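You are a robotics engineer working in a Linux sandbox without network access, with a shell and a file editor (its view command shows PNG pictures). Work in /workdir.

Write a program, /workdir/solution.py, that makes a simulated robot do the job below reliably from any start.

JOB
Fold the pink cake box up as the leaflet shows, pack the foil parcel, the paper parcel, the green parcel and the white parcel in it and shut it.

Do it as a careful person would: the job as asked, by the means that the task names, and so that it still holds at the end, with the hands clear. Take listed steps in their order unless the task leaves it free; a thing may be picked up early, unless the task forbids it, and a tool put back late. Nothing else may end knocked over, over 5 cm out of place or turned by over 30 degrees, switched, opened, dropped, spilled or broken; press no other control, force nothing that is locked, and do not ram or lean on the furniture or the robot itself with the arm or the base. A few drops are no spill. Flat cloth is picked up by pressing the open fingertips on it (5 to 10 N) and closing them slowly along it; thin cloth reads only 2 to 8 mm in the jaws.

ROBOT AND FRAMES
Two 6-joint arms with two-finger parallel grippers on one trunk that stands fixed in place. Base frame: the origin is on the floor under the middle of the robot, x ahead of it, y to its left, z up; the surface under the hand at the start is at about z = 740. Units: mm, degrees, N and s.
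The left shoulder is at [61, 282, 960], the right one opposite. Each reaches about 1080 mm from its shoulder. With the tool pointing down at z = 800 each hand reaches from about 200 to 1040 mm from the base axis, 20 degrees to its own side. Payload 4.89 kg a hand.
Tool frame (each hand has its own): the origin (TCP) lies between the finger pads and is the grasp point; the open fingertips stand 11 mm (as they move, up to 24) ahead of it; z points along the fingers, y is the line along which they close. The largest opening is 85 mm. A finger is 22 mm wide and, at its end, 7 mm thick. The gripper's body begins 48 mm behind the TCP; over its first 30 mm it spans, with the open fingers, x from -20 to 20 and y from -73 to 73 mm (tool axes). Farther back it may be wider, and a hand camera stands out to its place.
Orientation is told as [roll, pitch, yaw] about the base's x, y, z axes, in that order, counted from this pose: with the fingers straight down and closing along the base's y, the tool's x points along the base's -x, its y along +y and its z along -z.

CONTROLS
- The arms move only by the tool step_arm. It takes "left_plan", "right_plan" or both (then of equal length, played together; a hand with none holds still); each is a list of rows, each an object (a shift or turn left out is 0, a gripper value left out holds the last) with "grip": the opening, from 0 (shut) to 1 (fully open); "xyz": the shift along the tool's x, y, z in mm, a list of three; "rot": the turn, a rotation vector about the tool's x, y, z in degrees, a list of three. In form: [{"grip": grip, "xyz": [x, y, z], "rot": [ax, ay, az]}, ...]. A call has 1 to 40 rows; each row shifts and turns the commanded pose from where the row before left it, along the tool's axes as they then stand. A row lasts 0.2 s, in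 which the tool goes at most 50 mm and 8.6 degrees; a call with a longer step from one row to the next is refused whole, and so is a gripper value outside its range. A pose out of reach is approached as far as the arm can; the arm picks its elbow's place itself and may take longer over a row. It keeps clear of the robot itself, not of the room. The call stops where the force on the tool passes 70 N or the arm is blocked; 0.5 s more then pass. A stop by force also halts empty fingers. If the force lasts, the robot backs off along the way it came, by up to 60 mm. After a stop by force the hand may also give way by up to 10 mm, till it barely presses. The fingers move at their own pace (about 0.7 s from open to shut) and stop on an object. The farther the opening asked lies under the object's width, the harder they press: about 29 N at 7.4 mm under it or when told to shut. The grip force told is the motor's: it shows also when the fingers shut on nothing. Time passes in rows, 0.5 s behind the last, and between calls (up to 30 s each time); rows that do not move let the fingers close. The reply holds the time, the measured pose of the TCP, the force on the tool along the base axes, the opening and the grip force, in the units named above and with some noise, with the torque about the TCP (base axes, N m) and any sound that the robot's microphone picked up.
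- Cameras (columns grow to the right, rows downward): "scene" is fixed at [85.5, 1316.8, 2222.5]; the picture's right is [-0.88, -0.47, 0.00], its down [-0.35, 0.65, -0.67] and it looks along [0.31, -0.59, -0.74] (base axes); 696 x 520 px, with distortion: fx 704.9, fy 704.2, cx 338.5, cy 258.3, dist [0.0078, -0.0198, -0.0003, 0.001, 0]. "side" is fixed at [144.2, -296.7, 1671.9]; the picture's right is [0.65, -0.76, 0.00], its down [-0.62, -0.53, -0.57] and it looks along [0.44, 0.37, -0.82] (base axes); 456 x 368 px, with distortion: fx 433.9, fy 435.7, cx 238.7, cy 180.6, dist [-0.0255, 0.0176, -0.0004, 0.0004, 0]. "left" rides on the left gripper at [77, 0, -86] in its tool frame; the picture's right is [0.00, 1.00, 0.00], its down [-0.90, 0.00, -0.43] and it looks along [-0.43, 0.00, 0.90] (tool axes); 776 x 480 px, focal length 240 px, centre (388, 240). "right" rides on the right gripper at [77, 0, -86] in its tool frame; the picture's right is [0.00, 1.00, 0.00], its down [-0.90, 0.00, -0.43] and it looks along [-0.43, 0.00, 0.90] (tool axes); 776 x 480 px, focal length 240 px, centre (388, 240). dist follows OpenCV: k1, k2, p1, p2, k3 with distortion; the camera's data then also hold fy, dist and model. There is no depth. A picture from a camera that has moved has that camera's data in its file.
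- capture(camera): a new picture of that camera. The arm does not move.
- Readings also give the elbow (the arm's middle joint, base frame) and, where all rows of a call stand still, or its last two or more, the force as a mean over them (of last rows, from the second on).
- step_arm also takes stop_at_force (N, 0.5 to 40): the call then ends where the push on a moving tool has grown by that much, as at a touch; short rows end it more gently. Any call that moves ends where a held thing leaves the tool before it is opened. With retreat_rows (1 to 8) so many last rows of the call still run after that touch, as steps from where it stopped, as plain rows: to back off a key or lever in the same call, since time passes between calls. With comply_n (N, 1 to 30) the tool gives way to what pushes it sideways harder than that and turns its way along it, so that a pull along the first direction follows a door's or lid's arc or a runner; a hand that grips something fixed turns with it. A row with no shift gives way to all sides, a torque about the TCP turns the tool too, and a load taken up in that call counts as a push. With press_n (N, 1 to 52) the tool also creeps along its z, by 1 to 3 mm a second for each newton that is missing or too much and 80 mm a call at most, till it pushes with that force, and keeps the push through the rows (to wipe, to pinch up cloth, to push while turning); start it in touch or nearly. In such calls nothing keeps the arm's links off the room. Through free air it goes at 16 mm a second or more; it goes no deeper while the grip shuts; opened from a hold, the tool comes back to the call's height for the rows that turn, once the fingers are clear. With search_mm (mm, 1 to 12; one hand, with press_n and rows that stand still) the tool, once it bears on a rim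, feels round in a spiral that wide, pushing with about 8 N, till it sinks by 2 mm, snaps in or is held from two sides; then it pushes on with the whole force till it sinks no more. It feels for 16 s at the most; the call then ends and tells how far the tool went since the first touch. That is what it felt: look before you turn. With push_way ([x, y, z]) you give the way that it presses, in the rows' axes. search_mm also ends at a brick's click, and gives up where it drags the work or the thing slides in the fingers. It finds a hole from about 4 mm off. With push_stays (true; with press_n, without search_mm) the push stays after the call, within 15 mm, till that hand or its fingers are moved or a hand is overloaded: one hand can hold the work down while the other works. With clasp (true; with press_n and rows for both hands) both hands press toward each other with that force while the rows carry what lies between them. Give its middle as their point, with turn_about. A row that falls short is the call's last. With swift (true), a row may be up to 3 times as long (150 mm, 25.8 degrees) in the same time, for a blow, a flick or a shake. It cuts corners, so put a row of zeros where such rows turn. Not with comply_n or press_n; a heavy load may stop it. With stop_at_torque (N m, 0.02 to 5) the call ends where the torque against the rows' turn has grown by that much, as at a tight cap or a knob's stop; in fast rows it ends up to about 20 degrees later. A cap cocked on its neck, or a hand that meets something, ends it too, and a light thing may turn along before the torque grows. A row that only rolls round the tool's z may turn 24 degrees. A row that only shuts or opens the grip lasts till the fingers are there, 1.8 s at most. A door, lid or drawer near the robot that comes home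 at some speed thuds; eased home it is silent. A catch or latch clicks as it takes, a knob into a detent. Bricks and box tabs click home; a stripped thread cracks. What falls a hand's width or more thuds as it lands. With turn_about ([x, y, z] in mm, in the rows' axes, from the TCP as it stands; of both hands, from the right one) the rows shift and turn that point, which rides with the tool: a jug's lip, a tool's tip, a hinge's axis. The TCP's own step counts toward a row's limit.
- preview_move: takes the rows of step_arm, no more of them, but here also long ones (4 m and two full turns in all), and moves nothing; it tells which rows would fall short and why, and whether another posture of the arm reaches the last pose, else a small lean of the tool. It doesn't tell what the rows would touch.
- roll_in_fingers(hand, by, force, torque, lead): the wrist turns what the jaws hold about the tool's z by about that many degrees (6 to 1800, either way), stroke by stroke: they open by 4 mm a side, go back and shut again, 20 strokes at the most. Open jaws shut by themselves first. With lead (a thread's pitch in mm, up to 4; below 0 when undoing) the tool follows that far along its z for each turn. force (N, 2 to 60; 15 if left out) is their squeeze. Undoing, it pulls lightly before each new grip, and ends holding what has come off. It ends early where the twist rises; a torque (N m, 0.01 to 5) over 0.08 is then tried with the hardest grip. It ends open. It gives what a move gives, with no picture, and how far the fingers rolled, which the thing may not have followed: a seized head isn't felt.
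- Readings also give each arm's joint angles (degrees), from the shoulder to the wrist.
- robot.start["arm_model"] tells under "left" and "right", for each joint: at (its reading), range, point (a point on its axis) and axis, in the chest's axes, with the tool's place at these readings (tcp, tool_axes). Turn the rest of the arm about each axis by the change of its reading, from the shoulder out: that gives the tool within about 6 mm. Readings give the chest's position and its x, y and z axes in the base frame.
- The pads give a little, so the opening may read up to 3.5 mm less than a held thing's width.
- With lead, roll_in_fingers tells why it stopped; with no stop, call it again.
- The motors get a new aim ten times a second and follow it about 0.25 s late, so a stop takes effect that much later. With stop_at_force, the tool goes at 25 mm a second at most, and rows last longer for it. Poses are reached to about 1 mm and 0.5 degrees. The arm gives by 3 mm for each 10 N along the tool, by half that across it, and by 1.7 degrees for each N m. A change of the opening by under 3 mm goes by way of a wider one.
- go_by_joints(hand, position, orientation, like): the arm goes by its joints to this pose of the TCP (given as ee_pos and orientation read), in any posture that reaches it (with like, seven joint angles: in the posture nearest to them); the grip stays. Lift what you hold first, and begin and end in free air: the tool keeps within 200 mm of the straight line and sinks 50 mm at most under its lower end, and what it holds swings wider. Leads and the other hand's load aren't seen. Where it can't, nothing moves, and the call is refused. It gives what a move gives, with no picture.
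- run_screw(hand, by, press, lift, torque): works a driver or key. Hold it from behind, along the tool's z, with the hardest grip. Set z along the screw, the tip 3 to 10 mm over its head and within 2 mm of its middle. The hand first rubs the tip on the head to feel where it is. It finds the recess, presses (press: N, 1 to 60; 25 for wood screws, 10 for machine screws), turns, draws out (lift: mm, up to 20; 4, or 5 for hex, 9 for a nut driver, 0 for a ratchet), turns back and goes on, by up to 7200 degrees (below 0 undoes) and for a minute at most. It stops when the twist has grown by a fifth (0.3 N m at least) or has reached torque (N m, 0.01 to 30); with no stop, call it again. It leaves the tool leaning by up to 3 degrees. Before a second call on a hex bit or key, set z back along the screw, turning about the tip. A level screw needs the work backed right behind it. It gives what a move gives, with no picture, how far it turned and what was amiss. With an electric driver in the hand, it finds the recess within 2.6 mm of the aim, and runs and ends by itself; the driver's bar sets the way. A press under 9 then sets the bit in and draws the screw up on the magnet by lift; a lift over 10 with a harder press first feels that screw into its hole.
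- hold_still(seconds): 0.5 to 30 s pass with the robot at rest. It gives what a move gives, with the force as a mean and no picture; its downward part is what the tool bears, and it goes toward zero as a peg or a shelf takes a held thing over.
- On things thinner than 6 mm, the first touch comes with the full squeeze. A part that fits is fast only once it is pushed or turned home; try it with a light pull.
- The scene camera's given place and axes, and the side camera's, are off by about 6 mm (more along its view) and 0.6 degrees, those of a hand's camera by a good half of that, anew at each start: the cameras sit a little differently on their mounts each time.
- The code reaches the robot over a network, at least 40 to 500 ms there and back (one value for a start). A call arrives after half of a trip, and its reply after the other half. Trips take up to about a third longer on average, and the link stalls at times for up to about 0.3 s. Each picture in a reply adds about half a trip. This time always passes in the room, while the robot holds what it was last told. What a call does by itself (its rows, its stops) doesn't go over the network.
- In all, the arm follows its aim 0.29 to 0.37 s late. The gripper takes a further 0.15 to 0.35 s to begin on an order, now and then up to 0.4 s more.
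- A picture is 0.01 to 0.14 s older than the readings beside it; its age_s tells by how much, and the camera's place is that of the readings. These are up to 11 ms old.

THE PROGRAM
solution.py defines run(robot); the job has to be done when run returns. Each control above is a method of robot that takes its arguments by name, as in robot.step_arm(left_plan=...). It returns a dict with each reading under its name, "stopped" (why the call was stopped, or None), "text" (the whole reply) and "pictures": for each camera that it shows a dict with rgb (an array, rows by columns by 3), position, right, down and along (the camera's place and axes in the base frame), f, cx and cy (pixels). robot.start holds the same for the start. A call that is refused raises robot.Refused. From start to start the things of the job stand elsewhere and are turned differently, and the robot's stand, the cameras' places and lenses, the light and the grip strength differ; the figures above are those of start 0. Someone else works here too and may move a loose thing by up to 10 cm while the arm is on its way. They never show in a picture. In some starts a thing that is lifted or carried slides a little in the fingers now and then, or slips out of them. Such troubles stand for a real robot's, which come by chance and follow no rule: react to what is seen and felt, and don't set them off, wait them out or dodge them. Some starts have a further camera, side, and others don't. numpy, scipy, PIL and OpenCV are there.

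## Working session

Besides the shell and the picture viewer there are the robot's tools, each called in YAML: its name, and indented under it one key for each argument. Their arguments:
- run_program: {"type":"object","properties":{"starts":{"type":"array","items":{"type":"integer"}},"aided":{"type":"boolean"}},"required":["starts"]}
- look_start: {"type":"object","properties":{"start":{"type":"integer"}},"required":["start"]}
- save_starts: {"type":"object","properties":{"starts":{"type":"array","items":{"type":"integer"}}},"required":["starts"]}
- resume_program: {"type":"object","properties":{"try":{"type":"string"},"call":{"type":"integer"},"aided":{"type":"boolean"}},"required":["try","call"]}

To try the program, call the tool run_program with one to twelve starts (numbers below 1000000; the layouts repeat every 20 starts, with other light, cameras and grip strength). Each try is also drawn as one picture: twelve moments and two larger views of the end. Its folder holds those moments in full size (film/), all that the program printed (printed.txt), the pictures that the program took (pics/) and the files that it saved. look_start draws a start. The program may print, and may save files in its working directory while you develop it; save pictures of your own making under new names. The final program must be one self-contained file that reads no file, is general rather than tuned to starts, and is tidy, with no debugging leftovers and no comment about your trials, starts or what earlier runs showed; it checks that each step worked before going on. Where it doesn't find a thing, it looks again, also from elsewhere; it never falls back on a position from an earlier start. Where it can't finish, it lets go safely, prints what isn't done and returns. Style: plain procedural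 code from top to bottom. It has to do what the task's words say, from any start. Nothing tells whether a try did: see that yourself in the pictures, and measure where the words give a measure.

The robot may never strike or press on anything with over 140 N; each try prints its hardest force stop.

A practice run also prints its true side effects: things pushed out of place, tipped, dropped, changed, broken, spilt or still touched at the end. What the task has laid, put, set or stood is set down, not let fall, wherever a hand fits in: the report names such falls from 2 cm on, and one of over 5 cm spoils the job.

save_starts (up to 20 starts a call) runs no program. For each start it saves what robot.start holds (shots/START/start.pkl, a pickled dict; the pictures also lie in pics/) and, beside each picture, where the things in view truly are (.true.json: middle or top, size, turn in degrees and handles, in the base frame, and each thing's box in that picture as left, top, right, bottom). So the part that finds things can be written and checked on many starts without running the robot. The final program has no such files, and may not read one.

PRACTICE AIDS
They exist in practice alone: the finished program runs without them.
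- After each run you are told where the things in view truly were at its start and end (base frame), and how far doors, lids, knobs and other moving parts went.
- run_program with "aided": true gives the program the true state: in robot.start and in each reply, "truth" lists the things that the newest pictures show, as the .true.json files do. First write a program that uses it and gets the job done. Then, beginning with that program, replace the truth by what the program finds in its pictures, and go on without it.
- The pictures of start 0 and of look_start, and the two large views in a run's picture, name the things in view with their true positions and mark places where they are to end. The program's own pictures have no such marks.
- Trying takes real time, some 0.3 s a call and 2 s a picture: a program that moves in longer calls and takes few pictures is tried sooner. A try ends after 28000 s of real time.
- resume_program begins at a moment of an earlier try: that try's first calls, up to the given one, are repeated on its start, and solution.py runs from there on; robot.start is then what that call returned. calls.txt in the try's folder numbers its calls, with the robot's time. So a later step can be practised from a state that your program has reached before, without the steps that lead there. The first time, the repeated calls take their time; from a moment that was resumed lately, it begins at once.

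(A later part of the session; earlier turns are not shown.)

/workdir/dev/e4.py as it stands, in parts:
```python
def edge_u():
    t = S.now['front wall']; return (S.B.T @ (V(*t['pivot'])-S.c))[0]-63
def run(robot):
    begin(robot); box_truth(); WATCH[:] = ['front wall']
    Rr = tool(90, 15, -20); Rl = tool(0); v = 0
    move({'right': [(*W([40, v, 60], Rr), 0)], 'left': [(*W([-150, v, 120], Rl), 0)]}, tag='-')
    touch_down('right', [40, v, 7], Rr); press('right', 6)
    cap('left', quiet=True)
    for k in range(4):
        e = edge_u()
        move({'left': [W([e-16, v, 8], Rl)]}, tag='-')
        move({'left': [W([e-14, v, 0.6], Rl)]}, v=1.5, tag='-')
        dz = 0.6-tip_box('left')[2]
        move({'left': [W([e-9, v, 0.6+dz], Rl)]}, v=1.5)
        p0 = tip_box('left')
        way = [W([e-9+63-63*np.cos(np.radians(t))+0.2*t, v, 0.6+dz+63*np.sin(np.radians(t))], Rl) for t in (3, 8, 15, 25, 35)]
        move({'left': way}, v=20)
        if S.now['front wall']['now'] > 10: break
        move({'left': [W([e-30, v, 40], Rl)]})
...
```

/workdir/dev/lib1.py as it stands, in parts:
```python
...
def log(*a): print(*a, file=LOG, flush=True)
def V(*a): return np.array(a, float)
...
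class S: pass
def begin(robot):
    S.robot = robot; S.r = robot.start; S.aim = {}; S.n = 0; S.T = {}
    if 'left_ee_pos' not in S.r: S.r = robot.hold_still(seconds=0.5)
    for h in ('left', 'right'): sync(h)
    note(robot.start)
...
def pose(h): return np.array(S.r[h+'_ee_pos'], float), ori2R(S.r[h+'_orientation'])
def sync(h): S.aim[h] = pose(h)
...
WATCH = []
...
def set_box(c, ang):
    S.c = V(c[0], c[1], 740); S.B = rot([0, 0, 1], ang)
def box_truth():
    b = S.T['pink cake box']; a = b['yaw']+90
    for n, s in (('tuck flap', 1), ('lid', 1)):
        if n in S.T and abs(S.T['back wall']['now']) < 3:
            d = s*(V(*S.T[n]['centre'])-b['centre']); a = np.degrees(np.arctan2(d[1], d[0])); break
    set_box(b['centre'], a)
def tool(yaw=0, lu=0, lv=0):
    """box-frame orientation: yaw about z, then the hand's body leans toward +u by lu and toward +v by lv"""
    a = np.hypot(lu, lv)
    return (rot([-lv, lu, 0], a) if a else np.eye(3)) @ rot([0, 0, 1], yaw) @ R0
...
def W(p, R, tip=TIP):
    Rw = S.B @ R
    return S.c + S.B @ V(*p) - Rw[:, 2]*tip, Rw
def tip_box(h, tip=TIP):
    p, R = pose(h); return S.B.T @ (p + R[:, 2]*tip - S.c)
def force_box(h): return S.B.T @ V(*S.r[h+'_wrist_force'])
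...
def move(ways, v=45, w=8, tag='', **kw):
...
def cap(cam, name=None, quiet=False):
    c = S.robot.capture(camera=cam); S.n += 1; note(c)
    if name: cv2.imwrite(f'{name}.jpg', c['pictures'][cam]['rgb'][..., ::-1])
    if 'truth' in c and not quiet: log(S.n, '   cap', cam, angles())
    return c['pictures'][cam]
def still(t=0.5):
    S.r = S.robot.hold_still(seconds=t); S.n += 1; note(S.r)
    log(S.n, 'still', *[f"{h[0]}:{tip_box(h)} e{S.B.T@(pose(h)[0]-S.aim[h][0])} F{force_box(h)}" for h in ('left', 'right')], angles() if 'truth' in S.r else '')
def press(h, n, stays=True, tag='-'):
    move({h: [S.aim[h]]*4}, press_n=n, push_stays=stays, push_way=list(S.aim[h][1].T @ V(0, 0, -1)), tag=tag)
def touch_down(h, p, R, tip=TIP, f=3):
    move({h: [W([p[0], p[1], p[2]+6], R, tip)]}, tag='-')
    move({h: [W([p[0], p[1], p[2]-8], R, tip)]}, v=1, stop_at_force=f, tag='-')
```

```bash
/workdir/L
```

```text
/workdir/runs/008_start0/
8 l:[-139.2 1. 0.8] e[-1.3 1. 0.5] F[0.3 0.8 0.1] w0.0 FW=-0.0
9 l:[-120.6 1.2 38.9] e[-1.2 1.2 2.5] F[0.1 0.4 0.7] w0.0 FW=-0.0
10 l:[-159.6 1.5 42. ] e[-0.8 1.5 2. ] F[-0.4 -0.4 -1.4] w0.0 FW=-0.0
13 l:[-139.8 0.9 -0.2] e[-1.9 0.8 0.9] F[-0.1 0.1 1.2] w0.0 FW=-0.0
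14 l:[-120.2 1.3 35.8] e[-0.7 1.3 0.8] F[ 0.3 -0.1 1.1] w0.0 FW=-0.0
15 l:[-160. 3.1 42.2] e[-1.2 3.1 2.2] F[-0.7 -0. -0.7] w0.0 FW=-0.0
18 l:[-140.3 1.5 -0.1] e[-2.4 1.5 1.9] F[-0.3 0.2 0.7] w0.0 FW=-0.0
19 l:[-122.6 1.8 37.3] e[-3.1 1.8 3.2] F[ 0.6 -0.7 0. ] w0.0 FW=-0.0
20 l:[-161.5 2.2 42.6] e[-2.7 2.2 2.6] F[-0.7 0.3 -0.2] w0.0 FW=-0.0
23 l:[-139.9 1.9 0.8] e[-2. 1.9 1.4] F[-0.2 0.9 -0.3] w0.0 FW=-0.0
24 l:[-123.6 2.5 36.9] e[-4.1 2.5 1.4] F[ 0.2 -0.7 -0.6] w0.0 FW=-0.0
25 l:[-162.7 0.5 40.9] e[-3.9 0.5 0.9] F[-0.2 -0. -0.1] w0.0 FW=-0.0
```

```bash
cd /workdir/dev; python3 - <<'E'
s=open('e4.py').read()
s=s.replace("v = 0\n","v = -35\n    drift()\n")
s=s.replace("def run(robot):","""def drift():
    p, R = S.aim['left']
    for name, d, v in (('big', V(60, 0, 40), 45), ('small', V(3, 0, 2), 1.5), ('zero', V(0, 0, 0), 1)):
        E = []
        for k in range(14):
            move({'left': [(p+d*(1-k % 2), R)]}, v=v, tag='-'); E.append(pose('left')[0]-S.aim['left'][0])
        log(name, np.array(E).T, sep='\\n')
    sync('left')
def run(robot):""")
s=s.replace("        e = edge_u()\n","        e = edge_u(); sync('left')\n")
open('e4.py','w').write(s)
E
cat lib1.py e4.py > ../solution.py
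```

```text
(no output)
```

run_program:
  starts: [0]
  aided: true

```text
start 0: the program crashed; ended at 16 s after 14 calls; force stops 0; side effects: none; picture: runs/009_start0/film.png
truly, at the start (base frame, mm): pink cake box middle [616.0, 230.0, 741.0], turned -99.0 degrees; foil parcel middle [575.0, -91.0, 754.0], turned 163.0 degrees; pink cake box inside top [620.0, 230.0, 742.0], turned -99.0 degrees; paper parcel middle [559.0, -150.0, 754.0], turned 162.0 degrees; green parcel middle [542.0, -210.0, 754.0], turned 161.0 degrees; white parcel middle [526.0, -270.0, 754.0], turned 160.0 degrees; pink cake box left outer wall middle [637.0, 367.0, 741.0], turned to 0.0 degrees (shut 90.0, open 0.0); pink cake box left wall top middle [642.0, 401.0, 741.0], turned to 0.0 degrees (shut 90.0, open 0.0); pink cake box back wall middle [713.0, 215.0, 741.0], turned to -0.0 degrees (shut 90.0, open 0.0); pink cake box left back ear middle [731.0, 347.0, 741.0], turned to 0.0 degrees (shut 90.0, open 0.0); pink cake box front wall middle [519.0, 245.0, 741.0], turned to 0.0 degrees (shut 90.0, open 0.0); pink cake box left front ear middle [541.0, 376.0, 741.0], turned to -0.0 degrees (shut 90.0, open 0.0); pink cake box left inner wall middle [647.0, 434.0, 741.0], turned to 0.0 degrees (shut 90.0, open 0.0); pink cake box lid middle [808.0, 201.0, 741.0], turned to 0.0 degrees (shut 90.0, open 0.0); pink cake box left lid wing middle [829.0, 321.0, 741.0], turned to 0.0 degrees (shut 90.0, open 0.0); pink cake box right outer wall middle [595.0, 94.0, 741.0], turned to 0.0 degrees (shut 90.0, open 0.0)
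truly, at the end (base frame, mm): pink cake box middle [616.0, 230.0, 741.0], turned -99.0 degrees; foil parcel middle [575.0, -91.0, 754.0], turned 163.0 degrees; pink cake box inside top [620.0, 230.0, 742.0], turned -99.0 degrees; paper parcel middle [559.0, -150.0, 754.0], turned 162.0 degrees; green parcel middle [542.0, -210.0, 754.0], turned 161.0 degrees; white parcel middle [526.0, -270.0, 754.0], turned 160.0 degrees; pink cake box left outer wall middle [637.0, 367.0, 741.0], turned to 0.0 degrees (shut 90.0, open 0.0); pink cake box left wall top middle [642.0, 401.0, 741.0], turned to 0.0 degrees (shut 90.0, open 0.0); pink cake box back wall middle [713.0, 215.0, 741.0], turned to -0.0 degrees (shut 90.0, open 0.0); pink cake box left back ear middle [731.0, 347.0, 741.0], turned to 0.0 degrees (shut 90.0, open 0.0); pink cake box front wall middle [519.0, 245.0, 741.0], turned to 0.0 degrees (shut 90.0, open 0.0); pink cake box left front ear middle [541.0, 376.0, 741.0], turned to -0.0 degrees (shut 90.0, open 0.0); pink cake box left inner wall middle [647.0, 434.0, 741.0], turned to 0.0 degrees (shut 90.0, open 0.0); pink cake box lid middle [808.0, 201.0, 741.0], turned to 0.0 degrees (shut 90.0, open 0.0); pink cake box left lid wing middle [829.0, 321.0, 741.0], turned to 0.0 degrees (shut 90.0, open 0.0); pink cake box right outer wall middle [595.0, 94.0, 741.0], turned to 0.0 degrees (shut 90.0, open 0.0)
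truly, parts that move: pink cake box left outer wall turns from 90 (shut) to 0 (open) degrees: 0 at the start, 0 to 0 on the way, 0 at the end; pink cake box left wall top turns from 90 (shut) to 0 (open) degrees: 0 at the start, 0 to 0 on the way, 0 at the end; pink cake box back wall turns from 90 (shut) to 0 (open) degrees: -0 at the start, -0 to -0 on the way, -0 at the end; pink cake box left back ear turns from 90 (shut) to 0 (open) degrees: 0 at the start, 0 to 0 on the way, 0 at the end; pink cake box front wall turns from 90 (shut) to 0 (open) degrees: 0 at the start, 0 to 0 on the way, 0 at the end; pink cake box left front ear turns from 90 (shut) to 0 (open) degrees: -0 at the start, -0 to -0 on the way, -0 at the end; pink cake box left inner wall turns from 90 (shut) to 0 (open) degrees: 0 at the start, 0 to 0 on the way, 0 at the end; pink cake box lid turns from 90 (shut) to 0 (open) degrees: 0 at the start, 0 to 0 on the way, 0 at the end
Traceback (most recent call last):
  File "solution.py", line 106, in run
    drift()
    ~~~~~^^
  File "solution.py", line 101, in drift
    log(name, np.array(E).T, sep='\n')
    ~~~^^^^^^^^^^^^^^^^^^^^^^^^^^^^^^^
TypeError: log() got an unexpected keyword argument 'sep'
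```

```bash
/workdir/L
```

```text
/workdir/runs/009_start0/
```

```bash
cd /workdir/dev; cat > kin.py <<'E'
import numpy as np, pickle
from scipy.spatial.transform import Rotation as Rot
_M = pickle.load(open('/workdir/shots/0/start.pkl','rb'))['arm_model']
IDX=[0,1,3,4,5,6]
def _rv(a,t):
    K=np.array([[0,-a[2],a[1]],[a[2],0,-a[0]],[-a[1],a[0],0]]); return np.eye(3)+np.sin(t)*K+(1-np.cos(t))*K@K
def fk(h,q):
    m=_M[h]; R=np.eye(3); t=np.array([0,0,960.]); pts=[]; ax=[]
    for i,qi in zip(IDX,q):
        p=np.array(m['point'][i]); a=np.array(m['axis'][i]); a=a/np.linalg.norm(a)
        pts.append(R@p+t); ax.append(R@a)
        Ri=_rv(a,np.radians(qi-m['at'][i])); t=t+R@(p-Ri@p); R=R@Ri
    return R@np.array(m['tcp'])+t, R@np.array(m['tool_axes']).T, np.array(pts), np.array(ax)
def ik(h,p,R,q):
    q=np.array(q,float)
    for it in range(60):
        pc,Rc,pts,ax=fk(h,q)
        e=np.r_[p-pc,300*Rot.from_matrix(R@Rc.T).as_rotvec()]
        if np.linalg.norm(e)<0.02: break
        J=np.vstack([np.cross(ax,pc-pts).T,300*ax.T])
        d=np.degrees(J.T@np.linalg.solve(J@J.T+25*np.eye(6),e)); q+=d*min(1,15/np.abs(d).max())
    rg=np.array(_M[h]['range'])[IDX]
    return q, np.linalg.norm(e), np.minimum(q-rg[:,0],rg[:,1]-q)
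def q0(h): return np.array(_M[h]['at'])[IDX]
def capsules(h,q,width=0):
    p,R,P,A=fk(h,q); z=R[:,2]; x=R[:,0]; y=R[:,1]; C={}
    sh=P[0]; off=P[1]-P[0]; off[2]=0
    C['base']=(sh-[0,0,160],sh+[0,0,20],70); C['shoulder']=(sh,P[1],62)
    eo=P[2]+A[2]*((P[1]-P[2])@A[2])
    C['upper']=(P[1],eo,56); C['elbow']=(eo,P[2],60)
    wo=P[3]+A[3]*((P[2]-P[3])@A[3])
    C['fore']=(P[2],wo,42); C['w1']=(wo,P[4],44)
    w2=P[5]-z*100
    C['w2']=(P[4]-(w2-P[4])*0.15,w2,42); C['w3']=(w2-z*15,P[5],42)
    C['body']=(P[5],p-z*80,39)
    k=20+width*0.42
    C['knuckle']=(p-z*50-y*k,p-z*50+y*k,20)
    for s in(-1,1): C['f%d'%s]=(p-z*40+y*s*(width/2+6),p+z*(14-width*.15)+y*s*(width/2+2),9)
    c=p+x*77-z*86; C['cam']=(c-z*12+x*6-y*5,c-z*12+x*6+y*5,22)
    return C
def segd(a,b,c,d):
    t=np.linspace(0,1,17)[:,None]; P=a+(b-a)*t; e=d-c
    s=np.clip((P-c)@e/max(e@e,1e-9),0,1)[:,None]
    return np.linalg.norm(P-c-s*e,axis=1).min()
def gap(CA,CB):
    return min((segd(a[0],a[1],b[0],b[1])-a[2]-b[2],n,m) for n,a in CA.items() for m,b in CB.items())
def selfgap(C):
    return gap({k:C[k] for k in('w1','w2','w3','body','cam','knuckle')},{k:C[k] for k in('base','shoulder','upper')})
def low(C): return min((min(c[0][2],c[1][2])-c[2]-740,n) for n,c in C.items() if n not in('f-1','f1','base'))
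E
cat > mock.py <<'E'
import sys, pickle, json, glob, os, numpy as np, runpy
from scipy.spatial.transform import Rotation as Rot
sys.path.insert(0,'/workdir/dev'); import kin
R0=np.diag([-1.,1,-1])
class Mock:
    class Refused(Exception): pass
    def __init__(s,start):
        s.start=pickle.load(open(f'/workdir/shots/{start}/start.pkl','rb')); T={}
        for f in glob.glob(f'/workdir/shots/{start}/pics/*.true.json'):
            for t in json.load(open(f))['things']: T[t['name']]=t
        s.start['truth']=list(T.values()); s.r={k:v for k,v in s.start.items() if k not in('pictures','arm_model')}; s.n=0
        s.P={h:(np.array(s.r[h+'_ee_pos']),Rot.from_euler('xyz',s.r[h+'_orientation'],degrees=True).as_matrix()@R0) for h in('left','right')}
        s.q={h:np.array(s.r[h+'_joint angles'])[kin.IDX] for h in s.P}
    def out(s):
        s.n+=1
        for h,(p,R) in s.P.items():
            s.r[h+'_ee_pos']=list(p); s.r[h+'_orientation']=list(Rot.from_matrix(R@R0).as_euler('xyz',degrees=True)); s.r[h+'_joint angles']=list(np.insert(s.q[h],2,0))
        return dict(s.r,text='time: 0',stopped=None,pictures={})
    def step_arm(s,left_plan=None,right_plan=None,**kw):
        plans={h:p for h,p in(('left',left_plan),('right',right_plan)) if p}; n=len(list(plans.values())[0]); assert n<=40; W={}
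        def warn(k,v,*m):
            if k not in W or v<W[k][0]: W[k]=(round(float(v)),*m)
        for i in range(n):
            for h,pl in plans.items():
                row=pl[i]; p,R=s.P[h]; d=np.array(row.get('xyz',[0,0,0.])); w=np.array(row.get('rot',[0,0,0.]))
                assert np.linalg.norm(d)<=50 and (np.linalg.norm(w)<=8.6 or np.linalg.norm(w[:2])<1e-3),(d,w)
                if 'stop_at_force' in kw and i>n*0.45: continue
                s.P[h]=(p+R@d,R@Rot.from_rotvec(w,degrees=True).as_matrix())
                if 'grip' in row: assert 0<=row['grip']<=1; s.r[h+'_width']=85*row['grip']
                s.q[h],e,m=kin.ik(h,*s.P[h],s.q[h])
                if e>1: warn(h+' reach',-e)
                if m.min()<4: warn(h+' joint',m.min(),int(m.argmin()))
                if abs(np.sin(np.radians(s.q[h][4])))<0.25: warn(h+' wrist-sing',s.q[h][4])
            if i%3==0 or i==n-1:
                C={h:kin.capsules(h,s.q[h],s.r[h+'_width']) for h in s.P}
                g=kin.gap(C['left'],C['right'])
                if g[0]<15: warn('gap',*g)
                for h in plans:
                    g=kin.selfgap(C[h])
                    if g[0]<15: warn(h+' self',*g)
                    g=kin.low(C[h])
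                    if g[0]<5: warn(h+' low',*g)
        if W: print('call',s.n+1,W)
        return s.out()
    def hold_still(s,seconds): return s.out()
    def capture(s,camera): s.n+=1; return dict(pictures={camera:s.start['pictures'][camera]},truth=s.start['truth'])
if __name__=='__main__':
    os.makedirs('/tmp/mock',exist_ok=True); os.chdir('/tmp/mock')
    runpy.run_path('/workdir/solution.py')['run'](Mock(int(sys.argv[1]))); print('mock ok')
E
sed -i "s/log(name, np.array(E).T, sep='\\\\n')/log(name); log(np.array(E).T)/" e4.py; cat lib1.py e4.py > ../solution.py; python3 mock.py 0
```

```text
mock ok
```

run_program:
  starts: [0]
  aided: true

```text
start 0: the program ran to its end; ended at 84 s after 67 calls; force stops 0; side effects: cake box is still touched; picture: runs/010_start0/film.png
truly, at the start (base frame, mm): pink cake box middle [616.0, 230.0, 741.0], turned -99.0 degrees; foil parcel middle [575.0, -91.0, 754.0], turned 163.0 degrees; pink cake box inside top [620.0, 230.0, 742.0], turned -99.0 degrees; paper parcel middle [559.0, -150.0, 754.0], turned 162.0 degrees; green parcel middle [542.0, -210.0, 754.0], turned 161.0 degrees; white parcel middle [526.0, -270.0, 754.0], turned 160.0 degrees; pink cake box left outer wall middle [637.0, 367.0, 741.0], turned to 0.0 degrees (shut 90.0, open 0.0); pink cake box left wall top middle [642.0, 401.0, 741.0], turned to 0.0 degrees (shut 90.0, open 0.0); pink cake box back wall middle [713.0, 215.0, 741.0], turned to -0.0 degrees (shut 90.0, open 0.0); pink cake box left back ear middle [731.0, 347.0, 741.0], turned to 0.0 degrees (shut 90.0, open 0.0); pink cake box front wall middle [519.0, 245.0, 741.0], turned to 0.0 degrees (shut 90.0, open 0.0); pink cake box left front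 ear middle [541.0, 376.0, 741.0], turned to -0.0 degrees (shut 90.0, open 0.0); pink cake box left inner wall middle [647.0, 434.0, 741.0], turned to 0.0 degrees (shut 90.0, open 0.0); pink cake box lid middle [808.0, 201.0, 741.0], turned to 0.0 degrees (shut 90.0, open 0.0); pink cake box left lid wing middle [829.0, 321.0, 741.0], turned to 0.0 degrees (shut 90.0, open 0.0); pink cake box right outer wall middle [595.0, 94.0, 741.0], turned to 0.0 degrees (shut 90.0, open 0.0)
truly, at the end (base frame, mm): pink cake box middle [630.0, 229.0, 741.0], turned -98.0 degrees; foil parcel middle [575.0, -91.0, 754.0], turned 163.0 degrees; pink cake box inside top [634.0, 229.0, 742.0], turned -98.0 degrees; paper parcel middle [559.0, -150.0, 754.0], turned 162.0 degrees; green parcel middle [542.0, -210.0, 754.0], turned 161.0 degrees; white parcel middle [526.0, -270.0, 754.0], turned 160.0 degrees; pink cake box back wall middle [727.0, 215.0, 741.0], turned to 0.0 degrees (shut 90.0, open 0.0); pink cake box front wall middle [533.0, 243.0, 741.0], turned to 0.0 degrees (shut 90.0, open 0.0); pink cake box right outer wall middle [611.0, 93.0, 741.0], turned to 0.0 degrees (shut 90.0, open 0.0); pink cake box right back ear middle [707.0, 84.0, 741.0], turned to 0.0 degrees (shut 90.0, open 0.0); pink cake box right front ear middle [516.0, 111.0, 741.0], turned to 0.0 degrees (shut 90.0, open 0.0); pink cake box right wall top middle [606.0, 59.0, 741.0], turned to -0.0 degrees (shut 90.0, open 0.0); pink cake box right inner wall middle [601.0, 25.0, 741.0], turned to -0.0 degrees (shut 90.0, open 0.0); pink cake box lid middle [823.0, 202.0, 741.0], turned to -0.0 degrees (shut 90.0, open 0.0); pink cake box right lid wing middle [808.0, 81.0, 741.0], turned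 to 0.0 degrees (shut 90.0, open 0.0); pink cake box left outer wall middle [650.0, 366.0, 741.0], turned to 0.1 degrees (shut 90.0, open 0.0)
truly, parts that move: pink cake box left outer wall turns from 90 (shut) to 0 (open) degrees: 0 at the start, 0 to 0.1 on the way, 0.1 at the end; pink cake box left wall top turns from 90 (shut) to 0 (open) degrees: 0 at the start, 0 to 0 on the way, 0 at the end; pink cake box back wall turns from 90 (shut) to 0 (open) degrees: -0 at the start, -0 to -0 on the way, 0 at the end; pink cake box left back ear turns from 90 (shut) to 0 (open) degrees: 0 at the start, 0 to 0 on the way, 0 at the end; pink cake box front wall turns from 90 (shut) to 0 (open) degrees: 0 at the start, 0 to 0.1 on the way, 0 at the end; pink cake box left front ear turns from 90 (shut) to 0 (open) degrees: -0 at the start, -0 to 0.1 on the way, 0.1 at the end; pink cake box left inner wall turns from 90 (shut) to 0 (open) degrees: 0 at the start, 0 to 0 on the way, 0 at the end; pink cake box lid turns from 90 (shut) to 0 (open) degrees: 0 at the start, 0 to 0 on the way, -0 at the end
```

```bash
/workdir/L
```

```text
/workdir/runs/010_start0/
big
[[-0.7 -0.1 -0.1 2.2 0.6 0.8 -2.2 -1.4 -2.2 1.5 1.6 -0.2 -1.3 0.4]
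 [ 1. 2.7 2.8 1.1 1.8 -3. -1.8 1.1 0.5 1.9 -1.2 -0.9 -2.7 -0.7]
 [ 0.3 -0.5 0.7 -0.3 -0.1 -1.9 -1.8 -0.9 0.9 2.1 0.6 -0.4 0.7 2.1]]
small
[[-0.5 0.4 0. -0.3 -0.3 0.1 0.7 0. -0.2 0.3 0.3 -0.1 0.1 -0.2]
 [-0.1 -0.5 -0.3 0.5 1. -0.5 -0.6 -0.1 0.2 0.2 -0.5 0.3 -0.5 -0.8]
 [ 0.8 0.5 0.3 0. -0.2 -0.2 -0.2 0.2 -0.8 0.2 -0.9 -0.9 -0.4 -0.7]]
zero
[[-0.2 -0.2 -0.2 -0.2 -0.2 -0.2 -0.2 -0.2 -0.2 -0.2 -0.2 -0.2 -0.2 -0.2]
 [-0.7 -0.7 -0.7 -0.7 -0.7 -0.7 -0.7 -0.7 -0.7 -0.7 -0.7 -0.7 -0.7 -0.7]
 [-0.9 -0.8 -0.8 -0.8 -0.8 -0.9 -0.8 -0.8 -0.8 -0.8 -0.8 -0.8 -0.8 -0.9]]
50 l:[-138.1 -34. 0.4] e[-1.1 0.9 0.4] F[-4.4 0. 0.3] w0.2 FW=-0.0
51 l:[-120. -34.7 34.9] e[-1.5 0.2 -1.2] F[-0. 0.2 0.1] w0.2 FW=0.0
52 l:[-161.5 -32. 41.1] e[-3.6 3. 1.1] F[ 0.8 -1.1 -0.8] w0.2 FW=0.0
55 l:[-130.8 -39.2 0.1] e[ 1.2 -4.1 -1.3] F[-4.6 -0.1 0.9] w0.2 FW=-0.0
56 l:[-109.6 -39.9 37.4] e[ 3.9 -4.8 -0.1] F[-0.3 0.3 -0.5] w0.2 FW=0.0
57 l:[-148.4 -40.4 38.3] e[ 4.4 -5.3 -1.7] F[ 0.3 -0.9 -0.6] w0.2 FW=0.0
60 l:[-127.4 -32.3 -0.1] e[-2.7 2.5 0.4] F[-1.2 -0.6 0.7] w0.2 FW=0.0
61 l:[-109.7 -31.8 36. ] e[-3.3 3.1 0.4] F[-0.1 0.2 -0.8] w0.2 FW=0.1
62 l:[-151.1 -32.1 40.5] e[-5.5 2.8 0.5] F[ 0.1 0. -0.6] w0.2 FW=0.1
65 l:[-121.2 -35.8 1.9] e[ 2.4 -0.8 2.4] F[-4.1 -0.2 6.1] w0.2 FW=-0.0
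66 l:[-102.9 -36. 35.9] e[ 2.3 -1. 0.3] F[-0.4 -0.1 -0.3] w0.2 FW=0.0
67 l:[-141.9 -37.1 41.1] e[ 2.7 -2. 1.1] F[0.3 0.5 0.3] w0.2 FW=0.0
```

```bash
cd /workdir
cd dev; cat > e5.py <<'E'
def run(robot):
    begin(robot); set_box([491.5,273.3], 6.3); WATCH[:] = ['front wall']
    Rl = tool(0); cap('left', quiet=True)
    for z0 in (0.2, 1.1):
        u = -143
        move({'left': [W([u-2, 60, 4], Rl)]}, v=4, tag='-'); move({'left': [W([u, 60, z0], Rl)]}, v=1, tag='-')
        while force_box('left')[0] > -2.5 and u < -133:
            u += 0.5; move({'left': [W([u, 60, z0], Rl)]}, v=0.5, tag='-')
        row = []
        for dz in (0, 0.5, 1, 1.5, 2, 3, 4, 5, 6, 8, 10, 12):
            u += np.clip(0.15*(force_box('left')[0]+4), 0, 0.4)+dz/63
            move({'left': [W([u, 60, z0+dz], Rl)]}, v=0.5, tag='-')
            row.append([*tip_box('left')[[0, 2]], *force_box('left')[[0, 2]], S.now['front wall']['now']])
        log(np.array(row).T)
        move({'left': [W([u-15, 60, 15], Rl)]}, v=5)
E
cat lib1.py e5.py > ../solution.py; python3 mock.py 3
```

```text
Traceback (most recent call last):
  File "/workdir/dev/mock.py", line 49, in <module>
    runpy.run_path('/workdir/solution.py')['run'](Mock(int(sys.argv[1]))); print('mock ok')
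    ~~~~~~~~~~~~~~~~~~~~~~~~~~~~~~~~~~~~~~~~~~~~~^^^^^^^^^^^^^^^^^^^^^^^^
  File "/workdir/solution.py", line 105, in run
    row.append([*tip_box('left')[[0, 2]], *force_box('left')[[0, 2]], S.now['front wall']['now']])
                                                                      ~~~~~^^^^^^^^^^^^^^
KeyError: 'front wall'
```

resume_program:
  try: "003_start3"
  call: 10
  aided: true

```text
start 3: the program ran to its end; ended at 84 s after 49 calls; force stops 0; side effects: cake box is still touched; picture: runs/011_start3/film.png
truly, at the start (base frame, mm): pink cake box middle [491.0, 273.0, 741.0], turned -84.0 degrees; foil parcel middle [670.0, -20.0, 754.0], turned 171.0 degrees; pink cake box inside top [495.0, 274.0, 742.0], turned -84.0 degrees; paper parcel middle [662.0, -82.0, 754.0], turned 170.0 degrees; green parcel middle [655.0, -143.0, 754.0], turned 169.0 degrees; white parcel middle [648.0, -205.0, 754.0], turned 168.0 degrees; pink cake box left lid wing middle [673.0, 416.0, 741.0], turned to 0.0 degrees (shut 90.0, open 0.0); pink cake box lid middle [684.0, 295.0, 741.0], turned to 0.0 degrees (shut 90.0, open 0.0); pink cake box tuck flap middle [778.0, 305.0, 741.0], turned to -0.0 degrees (shut 90.0, open 0.0); pink cake box left back ear middle [572.0, 416.0, 741.0], turned to 0.0 degrees (shut 90.0, open 0.0); pink cake box back wall middle [588.0, 284.0, 741.0], turned to -0.0 degrees (shut 90.0, open 0.0); serving tray middle [658.0, -112.0, 745.0], turned 170.0 degrees; pink cake box right lid wing middle [700.0, 174.0, 741.0], turned to 0.0 degrees (shut 90.0, open 0.0); pink cake box left outer wall middle [475.0, 411.0, 741.0], turned to 0.0 degrees (shut 90.0, open 0.0); cake box leaflet middle [817.0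, 650.0, 873.0], turned -84.0 degrees; pink cake box left wall top middle [472.0, 445.0, 741.0], turned to 0.0 degrees (shut 90.0, open 0.0)
truly, at the end (base frame, mm): pink cake box middle [495.0, 275.0, 741.0], turned -85.0 degrees; pink cake box inside top [499.0, 275.0, 742.0], turned -85.0 degrees; paper parcel middle [662.0, -82.0, 754.0], turned 170.0 degrees; green parcel middle [655.0, -143.0, 754.0], turned 169.0 degrees; white parcel middle [648.0, -205.0, 754.0], turned 168.0 degrees; pink cake box right outer wall middle [506.0, 137.0, 741.0], turned to 0.0 degrees (shut 90.0, open 0.0); pink cake box front wall middle [397.0, 266.0, 741.0], turned to 0.0 degrees (shut 90.0, open 0.0); pink cake box right back ear middle [602.0, 150.0, 741.0], turned to 0.0 degrees (shut 90.0, open 0.0); pink cake box left front ear middle [387.0, 399.0, 741.0], turned to -0.0 degrees (shut 90.0, open 0.0); pink cake box back wall middle [592.0, 283.0, 741.0], turned to 0.0 degrees (shut 90.0, open 0.0); pink cake box right wall top middle [509.0, 103.0, 741.0], turned to -0.0 degrees (shut 90.0, open 0.0); pink cake box right front ear middle [410.0, 134.0, 741.0], turned to 0.0 degrees (shut 90.0, open 0.0); pink cake box right inner wall middle [512.0, 69.0, 741.0], turned to -0.0 degrees (shut 90.0, open 0.0); pink cake box left outer wall middle [483.0, 412.0, 741.0], turned to 0.0 degrees (shut 90.0, open 0.0); pink cake box right lid wing middle [701.0, 170.0, 741.0], turned to 0.0 degrees (shut 90.0, open 0.0); pink cake box lid middle [689.0, 291.0, 741.0], turned to -0.0 degrees (shut 90.0, open 0.0)
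truly, parts that move: pink cake box left lid wing turns from 90 (shut) to 0 (open) degrees: 0 at the start, 0 to 0 on the way, 0 at the end; pink cake box lid turns from 90 (shut) to 0 (open) degrees: 0 at the start, 0 to 0 on the way, -0 at the end; pink cake box tuck flap turns from 90 (shut) to 0 (open) degrees: -0 at the start, -0 to -0 on the way, -0 at the end; pink cake box left back ear turns from 90 (shut) to 0 (open) degrees: 0 at the start, 0 to 0 on the way, 0 at the end; pink cake box back wall turns from 90 (shut) to 0 (open) degrees: -0 at the start, -0 to -0 on the way, 0 at the end; pink cake box right lid wing turns from 90 (shut) to 0 (open) degrees: 0 at the start, 0 to 0 on the way, 0 at the end; pink cake box left outer wall turns from 90 (shut) to 0 (open) degrees: 0 at the start, 0 to 0 on the way, 0 at the end; pink cake box left wall top turns from 90 (shut) to 0 (open) degrees: 0 at the start, 0 to 0 on the way, -0 at the end
```

```bash
/workdir/L
```

```text
/workdir/runs/011_start3/
[[-139.9 -139.6 -139.3 -139.3 -139.1 -139. -138.9 -138.7 -138.6 -137.5 -137.2 -135.6]
 [ 0.4 0.3 1. 1. 1.7 2.4 3. 4.5 5.3 7.1 9. 10.9]
 [ -2.6 -4.2 -2.6 -3.1 -2.8 -3.7 -2.8 -2.5 -2.6 -3.2 -2.6 -1. ]
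 [ -0.4 0.9 0. 0.3 -0.5 -0.1 -0.4 -0.2 0.2 -0.8 -0.9 -0.8]
 [ 0. 0. 0.7 0.7 1.4 1.8 2.4 3.7 4.3 5.1 6.4 0.2]]
24 l:[-151.2 60. 14.6] e[ 0.2 0. -0.4] F[-0.3 1. -0.3] w0.0 FW=0.2
[[-137.6 -137.4 -137.5 -137.4 -137.4 -137.3 -137. -137. -136.8 -136.4 -135.8 -135.5]
 [ -0.1 0.7 0.8 0.8 1.6 2.3 3. 3.8 5.2 6.7 8.6 11.7]
 [ -1.7 -2.8 0.3 -2.5 -3.9 -2.9 -4.3 -3.1 -3.5 -2.8 -4.5 -0.4]
 [ 0. 0.7 -0.6 0.3 0.1 0. -0.4 -0.4 -0.4 -0.7 -1. -0.1]
 [ 0.1 0.7 0.8 0.7 1.4 2. 2.4 3.1 4.4 5.7 7.1 0. ]]
49 l:[-150.1 59.5 13.4] e[ 0.2 -0.5 -1.6] F[-0. -1.1 0.2] w0.0 FW=0.0
```

```bash
cd /workdir
cd dev; sed -i "s/s.start\['truth'\]=list(T.values());/[T.setdefault('pink cake box '+n,dict(name='pink cake box '+n,now=50,pivot=T['pink cake box']['centre'],centre=T['pink cake box']['centre'])) for n in ['front wall']+[a+b for a in('left ','right ') for b in('front ear','back ear','outer wall','inner wall','wall top','lid wing')]]; s.start['truth']=list(T.values());/" mock.py
cat > e6.py <<'E'
def lift(v, Rl, tip, du, name, N=14):
    """du: from the tool's axis to the pushing face"""
    e = (S.B.T @ (V(*S.now['front wall']['pivot'])-S.c))[0]-63
    move({'left': [W([e-du-5, v, 8], Rl, tip)]}, tag='-')
    move({'left': [W([e-du-4, v, -4], Rl, tip)]}, v=0.5, stop_at_force=2, tag='-')
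    z = tip_box('left', tip)[2]; log('table', z)
    move({'left': [W([e-du-2, v, z+0.5], Rl, tip)]}, v=0.5, tag='-')
    pw = list(S.aim['left'][1].T @ S.B @ V(1, 0, 0))
    move({'left': [W([e-du+4, v, z+0.5], Rl, tip)]}, v=0.4, stop_at_force=3, tag='-')
    move({'left': [S.aim['left']]*3}, press_n=N, push_way=pw, tag='-')
    row = []; last = 0
    for th in (0, 4, 8, 12, 17, 23, 30, 38, 46):
        p = tip_box('left', tip); a, b = np.radians([last, th])
        if th: move({'left': [W(p+63*V(np.cos(a)-np.cos(b), 0, np.sin(b)-np.sin(a)), Rl, tip)]}, v=1.5, press_n=N, push_way=pw, tag='-')
        row.append([*(tip_box('left', tip)[[0, 2]]-[0, z]), *force_box('left')[[0, 2]], S.now['front wall']['now'], S.r['left_width']]); last = th
        if th > 10 and S.now['front wall']['now'] < th/2: break
    log(name); log(np.array(row).T)
    p = tip_box('left', tip)
    move({'left': [W(p+V(-25, 0, 0), Rl, tip)]}, v=2)
    return S.now['front wall']['now']
def run(robot):
    begin(robot); box_truth(); WATCH[:] = ['front wall']
    Rr = tool(90, 25, -20); Rl = tool(0); v = -35
    move({'right': [(*W([45, v, 60], Rr), 0)], 'left': [(*W([-150, v, 120], Rl), 0)]}, tag='-')
    touch_down('right', [45, v, 7], Rr); press('right', 35)
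    cap('left', quiet=True)
    if lift(v, Rl, 24, 11, 'side') < 3:
        Rl = tool(-90, -2, 0)
        move({'left': [W([-120, v, 60], tool(0)), (*W([-100, v, 60], Rl), 1)]}, tag='-')
        e = (S.B.T @ (V(*S.now['front wall']['pivot'])-S.c))[0]-63
        lift(v, Rl, 9.5, -42.5, 'pad')
    still(3)
E
cat lib1.py e6.py > ../solution.py; python3 mock.py 0
```

```text
mock ok
```

run_program:
  starts: [0]
  aided: true

```text
start 0: the program ran to its end; ended at 43 s after 20 calls; force stops 0; side effects: cake box is still touched; picture: runs/012_start0/film.png
truly, at the start (base frame, mm): pink cake box middle [616.0, 230.0, 741.0], turned -99.0 degrees; foil parcel middle [575.0, -91.0, 754.0], turned 163.0 degrees; pink cake box inside top [620.0, 230.0, 742.0], turned -99.0 degrees; paper parcel middle [559.0, -150.0, 754.0], turned 162.0 degrees; green parcel middle [542.0, -210.0, 754.0], turned 161.0 degrees; white parcel middle [526.0, -270.0, 754.0], turned 160.0 degrees; pink cake box left outer wall middle [637.0, 367.0, 741.0], turned to 0.0 degrees (shut 90.0, open 0.0); pink cake box left wall top middle [642.0, 401.0, 741.0], turned to 0.0 degrees (shut 90.0, open 0.0); pink cake box back wall middle [713.0, 215.0, 741.0], turned to -0.0 degrees (shut 90.0, open 0.0); pink cake box left back ear middle [731.0, 347.0, 741.0], turned to 0.0 degrees (shut 90.0, open 0.0); pink cake box front wall middle [519.0, 245.0, 741.0], turned to 0.0 degrees (shut 90.0, open 0.0); pink cake box left front ear middle [541.0, 376.0, 741.0], turned to -0.0 degrees (shut 90.0, open 0.0); pink cake box left inner wall middle [647.0, 434.0, 741.0], turned to 0.0 degrees (shut 90.0, open 0.0); pink cake box lid middle [808.0, 201.0, 741.0], turned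 to 0.0 degrees (shut 90.0, open 0.0); pink cake box left lid wing middle [829.0, 321.0, 741.0], turned to 0.0 degrees (shut 90.0, open 0.0); pink cake box right outer wall middle [595.0, 94.0, 741.0], turned to 0.0 degrees (shut 90.0, open 0.0)
truly, at the end (base frame, mm): pink cake box middle [620.0, 231.0, 741.0], turned -98.0 degrees; foil parcel middle [575.0, -91.0, 754.0], turned 163.0 degrees; pink cake box inside top [624.0, 231.0, 742.0], turned -98.0 degrees; paper parcel middle [559.0, -150.0, 754.0], turned 162.0 degrees; green parcel middle [542.0, -210.0, 754.0], turned 161.0 degrees; white parcel middle [526.0, -270.0, 754.0], turned 160.0 degrees; pink cake box back wall middle [717.0, 217.0, 741.0], turned to 0.1 degrees (shut 90.0, open 0.0); pink cake box front wall middle [525.0, 245.0, 752.0], turned to 19.3 degrees (shut 90.0, open 0.0); pink cake box right back ear middle [696.0, 85.0, 741.0], turned to 0.1 degrees (shut 90.0, open 0.0); pink cake box right outer wall middle [600.0, 95.0, 741.0], turned to 0.0 degrees (shut 90.0, open 0.0); pink cake box right front ear middle [507.0, 113.0, 751.0], turned to 0.0 degrees (shut 90.0, open 0.0); pink cake box right wall top middle [595.0, 61.0, 741.0], turned to -0.0 degrees (shut 90.0, open 0.0); pink cake box lid middle [813.0, 203.0, 741.0], turned to -0.0 degrees (shut 90.0, open 0.0); pink cake box right lid wing middle [797.0, 82.0, 741.0], turned to 0.0 degrees (shut 90.0, open 0.0); pink cake box right inner wall middle [590.0, 27.0, 741.0], turned to -0.0 degrees (shut 90.0, open 0.0); pink cake box left back ear middle [735.0, 349.0, 741.0], turned to 0.0 degrees (shut 90.0, open 0.0)
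truly, parts that move: pink cake box left outer wall turns from 90 (shut) to 0 (open) degrees: 0 at the start, 0 to 0 on the way, 0 at the end; pink cake box left wall top turns from 90 (shut) to 0 (open) degrees: 0 at the start, 0 to 0 on the way, 0 at the end; pink cake box back wall turns from 90 (shut) to 0 (open) degrees: -0 at the start, -0 to 0.1 on the way, 0.1 at the end; pink cake box left back ear turns from 90 (shut) to 0 (open) degrees: 0 at the start, 0 to 0 on the way, 0 at the end; pink cake box front wall turns from 90 (shut) to 0 (open) degrees: 0 at the start, 0 to 47.1 on the way, 19.3 at the end; pink cake box left front ear turns from 90 (shut) to 0 (open) degrees: -0 at the start, -0 to -0 on the way, -0 at the end; pink cake box left inner wall turns from 90 (shut) to 0 (open) degrees: 0 at the start, 0 to 0 on the way, 0 at the end; pink cake box lid turns from 90 (shut) to 0 (open) degrees: 0 at the start, 0 to 0 on the way, -0 at the end
```

```bash
/workdir/L
```

```text
/workdir/runs/012_start0/
table -0.09970756846473704
side
[[-138.9 -137.8 -137.1 -136.1 -134.8 -132.3 -128.8 -123.2 -116.4]
 [ 0.4 3.3 8.3 12.6 17.1 24.5 31.4 39.7 47. ]
 [ -11.3 -12.5 -10.6 -9.8 -12.1 -12. -10.3 -9.8 -9.3]
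 [ 2. -0.2 -0.1 0. 0.6 1.9 3. 4.2 6. ]
 [ -0. 2.7 7.4 11.1 15.5 22.3 29.2 38.1 47.1]
 [ 0. 0. 0. 0. 0. 0. 0. 0. 0. ]]
19 l:[-138.4 -35.8 45.2] e[ 2.9 0.6 -1.7] F[0.3 0.1 0.3] w0.0 FW=19.3
20 still l:[-138.4 -35.8 45.2] e[ 2.9 0.6 -1.7] F[-0.3 -0.1 0.1] BW=0 FW=19 LBE=0 LID=-0 RBE=0 RFE=0 RIW=-0 RLW=0 ROW=0 RWT=-0 box[620.0, 231.0, 741.0] -98.0 t0
```

```bash
cd /workdir
cd dev; cat > e7.py <<'E'
def run(robot):
    begin(robot); set_box([620, 231], -8.3); WATCH[:] = ['front wall']
    v = -35; h = -66
    def at(th, r=50):
        a = np.radians(th); off = np.interp(th, [90, 150, 180], [11, 11, 2])
        return W([h-r*np.cos(a)-off*np.sin(a), v, 2+r*np.sin(a)+np.interp(th, [20, 90, 150, 180], [-11, 0, 3, 2])], tool(0, -15, 0))
    move({'left': [W([-150, v, 40], tool(0, -15, 0)), W([-150, v, 8], tool(0, -15, 0))]}, v=15, tag='-')
    last = 20
    for th in (70, 90, 90, 110, 130, 150, 175):
        move({'left': [at(t) for t in range(last, th+1, 5)]}, v=10, tag=f'to{th}')
        last = max(20, th-65)
        move({'left': [at(t) for t in range(th, last-1, -5)]}, v=10, tag='back')
    still(5); still(25)
    move({'left': [at(t) for t in range(last, 176, 5)]}, v=10, tag='to175'); still(20)
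    move({'left': [at(t) for t in range(175, 100, -5)]}, v=10, tag='back')
E
cat lib1.py e7.py > ../solution.py; python3 mock.py 0
```

```text
mock ok
```

resume_program:
  try: "012_start0"
  call: 20
  aided: true

```text
start 0: the program ran to its end; ended at 156 s after 20 calls; force stops 0; side effects: cake box is still touched; cake box front is still touched; picture: runs/013_start0/film.png
truly, at the start (base frame, mm): pink cake box middle [616.0, 230.0, 741.0], turned -99.0 degrees; foil parcel middle [575.0, -91.0, 754.0], turned 163.0 degrees; pink cake box inside top [620.0, 230.0, 742.0], turned -99.0 degrees; paper parcel middle [559.0, -150.0, 754.0], turned 162.0 degrees; green parcel middle [542.0, -210.0, 754.0], turned 161.0 degrees; white parcel middle [526.0, -270.0, 754.0], turned 160.0 degrees; pink cake box left outer wall middle [637.0, 367.0, 741.0], turned to 0.0 degrees (shut 90.0, open 0.0); pink cake box left wall top middle [642.0, 401.0, 741.0], turned to 0.0 degrees (shut 90.0, open 0.0); pink cake box back wall middle [713.0, 215.0, 741.0], turned to -0.0 degrees (shut 90.0, open 0.0); pink cake box left back ear middle [731.0, 347.0, 741.0], turned to 0.0 degrees (shut 90.0, open 0.0); pink cake box front wall middle [519.0, 245.0, 741.0], turned to 0.0 degrees (shut 90.0, open 0.0); pink cake box left front ear middle [541.0, 376.0, 741.0], turned to -0.0 degrees (shut 90.0, open 0.0); pink cake box left inner wall middle [647.0, 434.0, 741.0], turned to 0.0 degrees (shut 90.0, open 0.0); pink cake box lid middle [808.0, 201.0, 741.0], turned to 0.0 degrees (shut 90.0, open 0.0); pink cake box left lid wing middle [829.0, 321.0, 741.0], turned to 0.0 degrees (shut 90.0, open 0.0); pink cake box right outer wall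 middle [595.0, 94.0, 741.0], turned to 0.0 degrees (shut 90.0, open 0.0)
truly, at the end (base frame, mm): pink cake box middle [621.0, 231.0, 741.0], turned -98.0 degrees; foil parcel middle [575.0, -91.0, 754.0], turned 163.0 degrees; pink cake box inside top [625.0, 231.0, 742.0], turned -98.0 degrees; paper parcel middle [559.0, -150.0, 754.0], turned 162.0 degrees; green parcel middle [542.0, -210.0, 754.0], turned 161.0 degrees; white parcel middle [526.0, -270.0, 754.0], turned 160.0 degrees; pink cake box front wall middle [563.0, 240.0, 772.0], turned to 103.2 degrees (shut 90.0, open 0.0); pink cake box back wall middle [718.0, 217.0, 741.0], turned to 0.1 degrees (shut 90.0, open 0.0); pink cake box right front ear middle [524.0, 121.0, 776.0], turned to -47.0 degrees (shut 90.0, open 0.0); pink cake box right back ear middle [697.0, 86.0, 741.0], turned to 0.1 degrees (shut 90.0, open 0.0); pink cake box right outer wall middle [601.0, 95.0, 741.0], turned to 0.0 degrees (shut 90.0, open 0.0); pink cake box right wall top middle [596.0, 61.0, 741.0], turned to -0.0 degrees (shut 90.0, open 0.0); pink cake box lid middle [814.0, 203.0, 741.0], turned to -0.0 degrees (shut 90.0, open 0.0); pink cake box right lid wing middle [799.0, 82.0, 741.0], turned to 0.0 degrees (shut 90.0, open 0.0); pink cake box left front ear middle [560.0, 365.0, 776.0], turned to -47.0 degrees (shut 90.0, open 0.0); pink cake box right inner wall middle [591.0, 27.0, 741.0], turned to -0.0 degrees (shut 90.0, open 0.0)
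truly, parts that move: pink cake box left outer wall turns from 90 (shut) to 0 (open) degrees: 0 at the start, 0 to 0 on the way, 0 at the end; pink cake box left wall top turns from 90 (shut) to 0 (open) degrees: 0 at the start, 0 to 0 on the way, 0 at the end; pink cake box back wall turns from 90 (shut) to 0 (open) degrees: -0 at the start, -0 to 0.1 on the way, 0.1 at the end; pink cake box left back ear turns from 90 (shut) to 0 (open) degrees: 0 at the start, 0 to 0 on the way, 0 at the end; pink cake box front wall turns from 90 (shut) to 0 (open) degrees: 0 at the start, 0 to 165.4 on the way, 103.2 at the end; pink cake box left front ear turns from 90 (shut) to 0 (open) degrees: -0 at the start, -82 to -0 on the way, -47 at the end; pink cake box left inner wall turns from 90 (shut) to 0 (open) degrees: 0 at the start, 0 to 0 on the way, 0 at the end; pink cake box lid turns from 90 (shut) to 0 (open) degrees: 0 at the start, 0 to 0 on the way, -0 at the end
```

```bash
/workdir/L | sed 's/ e\[[^]]*\]//'
```

```text
/workdir/runs/013_start0/
2 to70 l:[-94.1 -35.8 45.2] F[-1.2 -0.2 -1.3] w0.0 FW=71.6
3 back l:[-117.4 -36.2 8.2] F[-0.1 0.7 0.2] w0.0 FW=40.7
4 to90 l:[-77.8 -36.1 50.1] F[-2.3 -1.1 -0.4] w0.0 FW=89.7
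5 back l:[-116.6 -35.5 13.6] F[0.7 0.1 0.3] w0.0 FW=44.0
6 to90 l:[-77.5 -36. 52.9] F[-2.1 -0.2 -1.2] w0.0 FW=90.0
7 back l:[-116.9 -36.9 13.3] F[0.1 0.5 0.7] w0.0 FW=46.6
8 to110 l:[-59.4 -36.2 50.2] F[-1.5 -0.5 0. ] w0.0 FW=109.1
9 back l:[-110.6 -34.8 31.2] F[0.2 0. 0.1] w0.0 FW=54.4
10 to130 l:[-43.8 -35.8 42.8] F[-2.4 -1.2 1.1] w0.0 FW=127.2
11 back l:[-96.8 -36. 43. ] F[-0.1 -0.1 -0.2] w0.0 FW=68.6
12 to150 l:[-29.1 -35.7 32. ] F[-4.7 1.1 1.9] w0.0 FW=145.3
13 back l:[-81.2 -34.2 50.3] F[ 0. -0.3 -0.2] w0.0 FW=86.0
14 to175 l:[-19.9 -35.1 14.4] F[-18.6 1.9 14.3] w0.0 FW=164.9
15 back l:[-59.6 -35.4 49.9] F[-0.8 0.2 -0.9] w0.0 FW=109.0
16 still l:[-59.5 -35.4 50. ] F[-1.8 -0.4 -0.2] BW=0 FW=109 LFE=-37 LID=-0 RBE=0 RFE=-37 RIW=-0 RLW=0 ROW=0 RWT=-0 box[620.0, 231.0, 741.0] -98.0 t0
17 still l:[-59.5 -35.4 50. ] F[-0.7 -0.2 -1. ] BW=0 FW=109 LFE=-37 LID=-0 RBE=0 RFE=-37 RIW=-0 RLW=0 ROW=0 RWT=-0 box[620.0, 231.0, 741.0] -98.0 t0
18 to175 l:[-20. -36.1 13.8] F[-15.5 -0.5 15.7] w0.0 FW=165.0
19 still l:[-19.1 -36.2 13.7] F[-12.4 -1.1 15.1] BW=0 FW=165 LFE=-82 LID=-0 RBE=0 RFE=-82 RIW=-0 RLW=0 ROW=0 RWT=-0 box[621.0, 231.0, 741.0] -98.0 t0
20 back l:[-64.3 -36.3 50.5] F[-0.6 0. -0.8] w0.0 FW=103.2
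```

```bash
cd /workdir
cd dev; cat > e7.py <<'E'
def run(robot):
    begin(robot); set_box([620, 231], -8.3); WATCH[:] = ['front wall', 'right front ear']
    v = -35; h = -66; R = tool(0, -15, 0)
    def at(th, r=50):
        a = np.radians(th); off = np.interp(th, [90, 150, 180], [11, 11, 2])
        return W([h-r*np.cos(a)-off*np.sin(a), v, 2+r*np.sin(a)+np.interp(th, [20, 90, 150, 180], [-11, 0, 3, 2])], R)
    move({'left': [W([-150, v, 40], R), W([-150, v, 8], R)]}, v=15, tag='-')
    for th, wait in ((70, 0), (90, 0), (90, 20), (120, 0), (140, 0), (140, 0), (140, 0), (140, 30), (150, 0), (160, 0)):
        move({'left': [at(t) for t in range(20, th+1, 10)]+[at(th+.1)]}, v=12, tag=f'to{th}')
        if wait: S.robot.hold_still(seconds=wait)
        move({'left': [at(t) for t in range(th, 19, -10)]+[W([-150, v, 8], R)]}, v=15, tag='back')
    S.robot.hold_still(seconds=30); still(30)
E
cat lib1.py e7.py > ../solution.py; python3 mock.py 0
```

```text
mock ok
```

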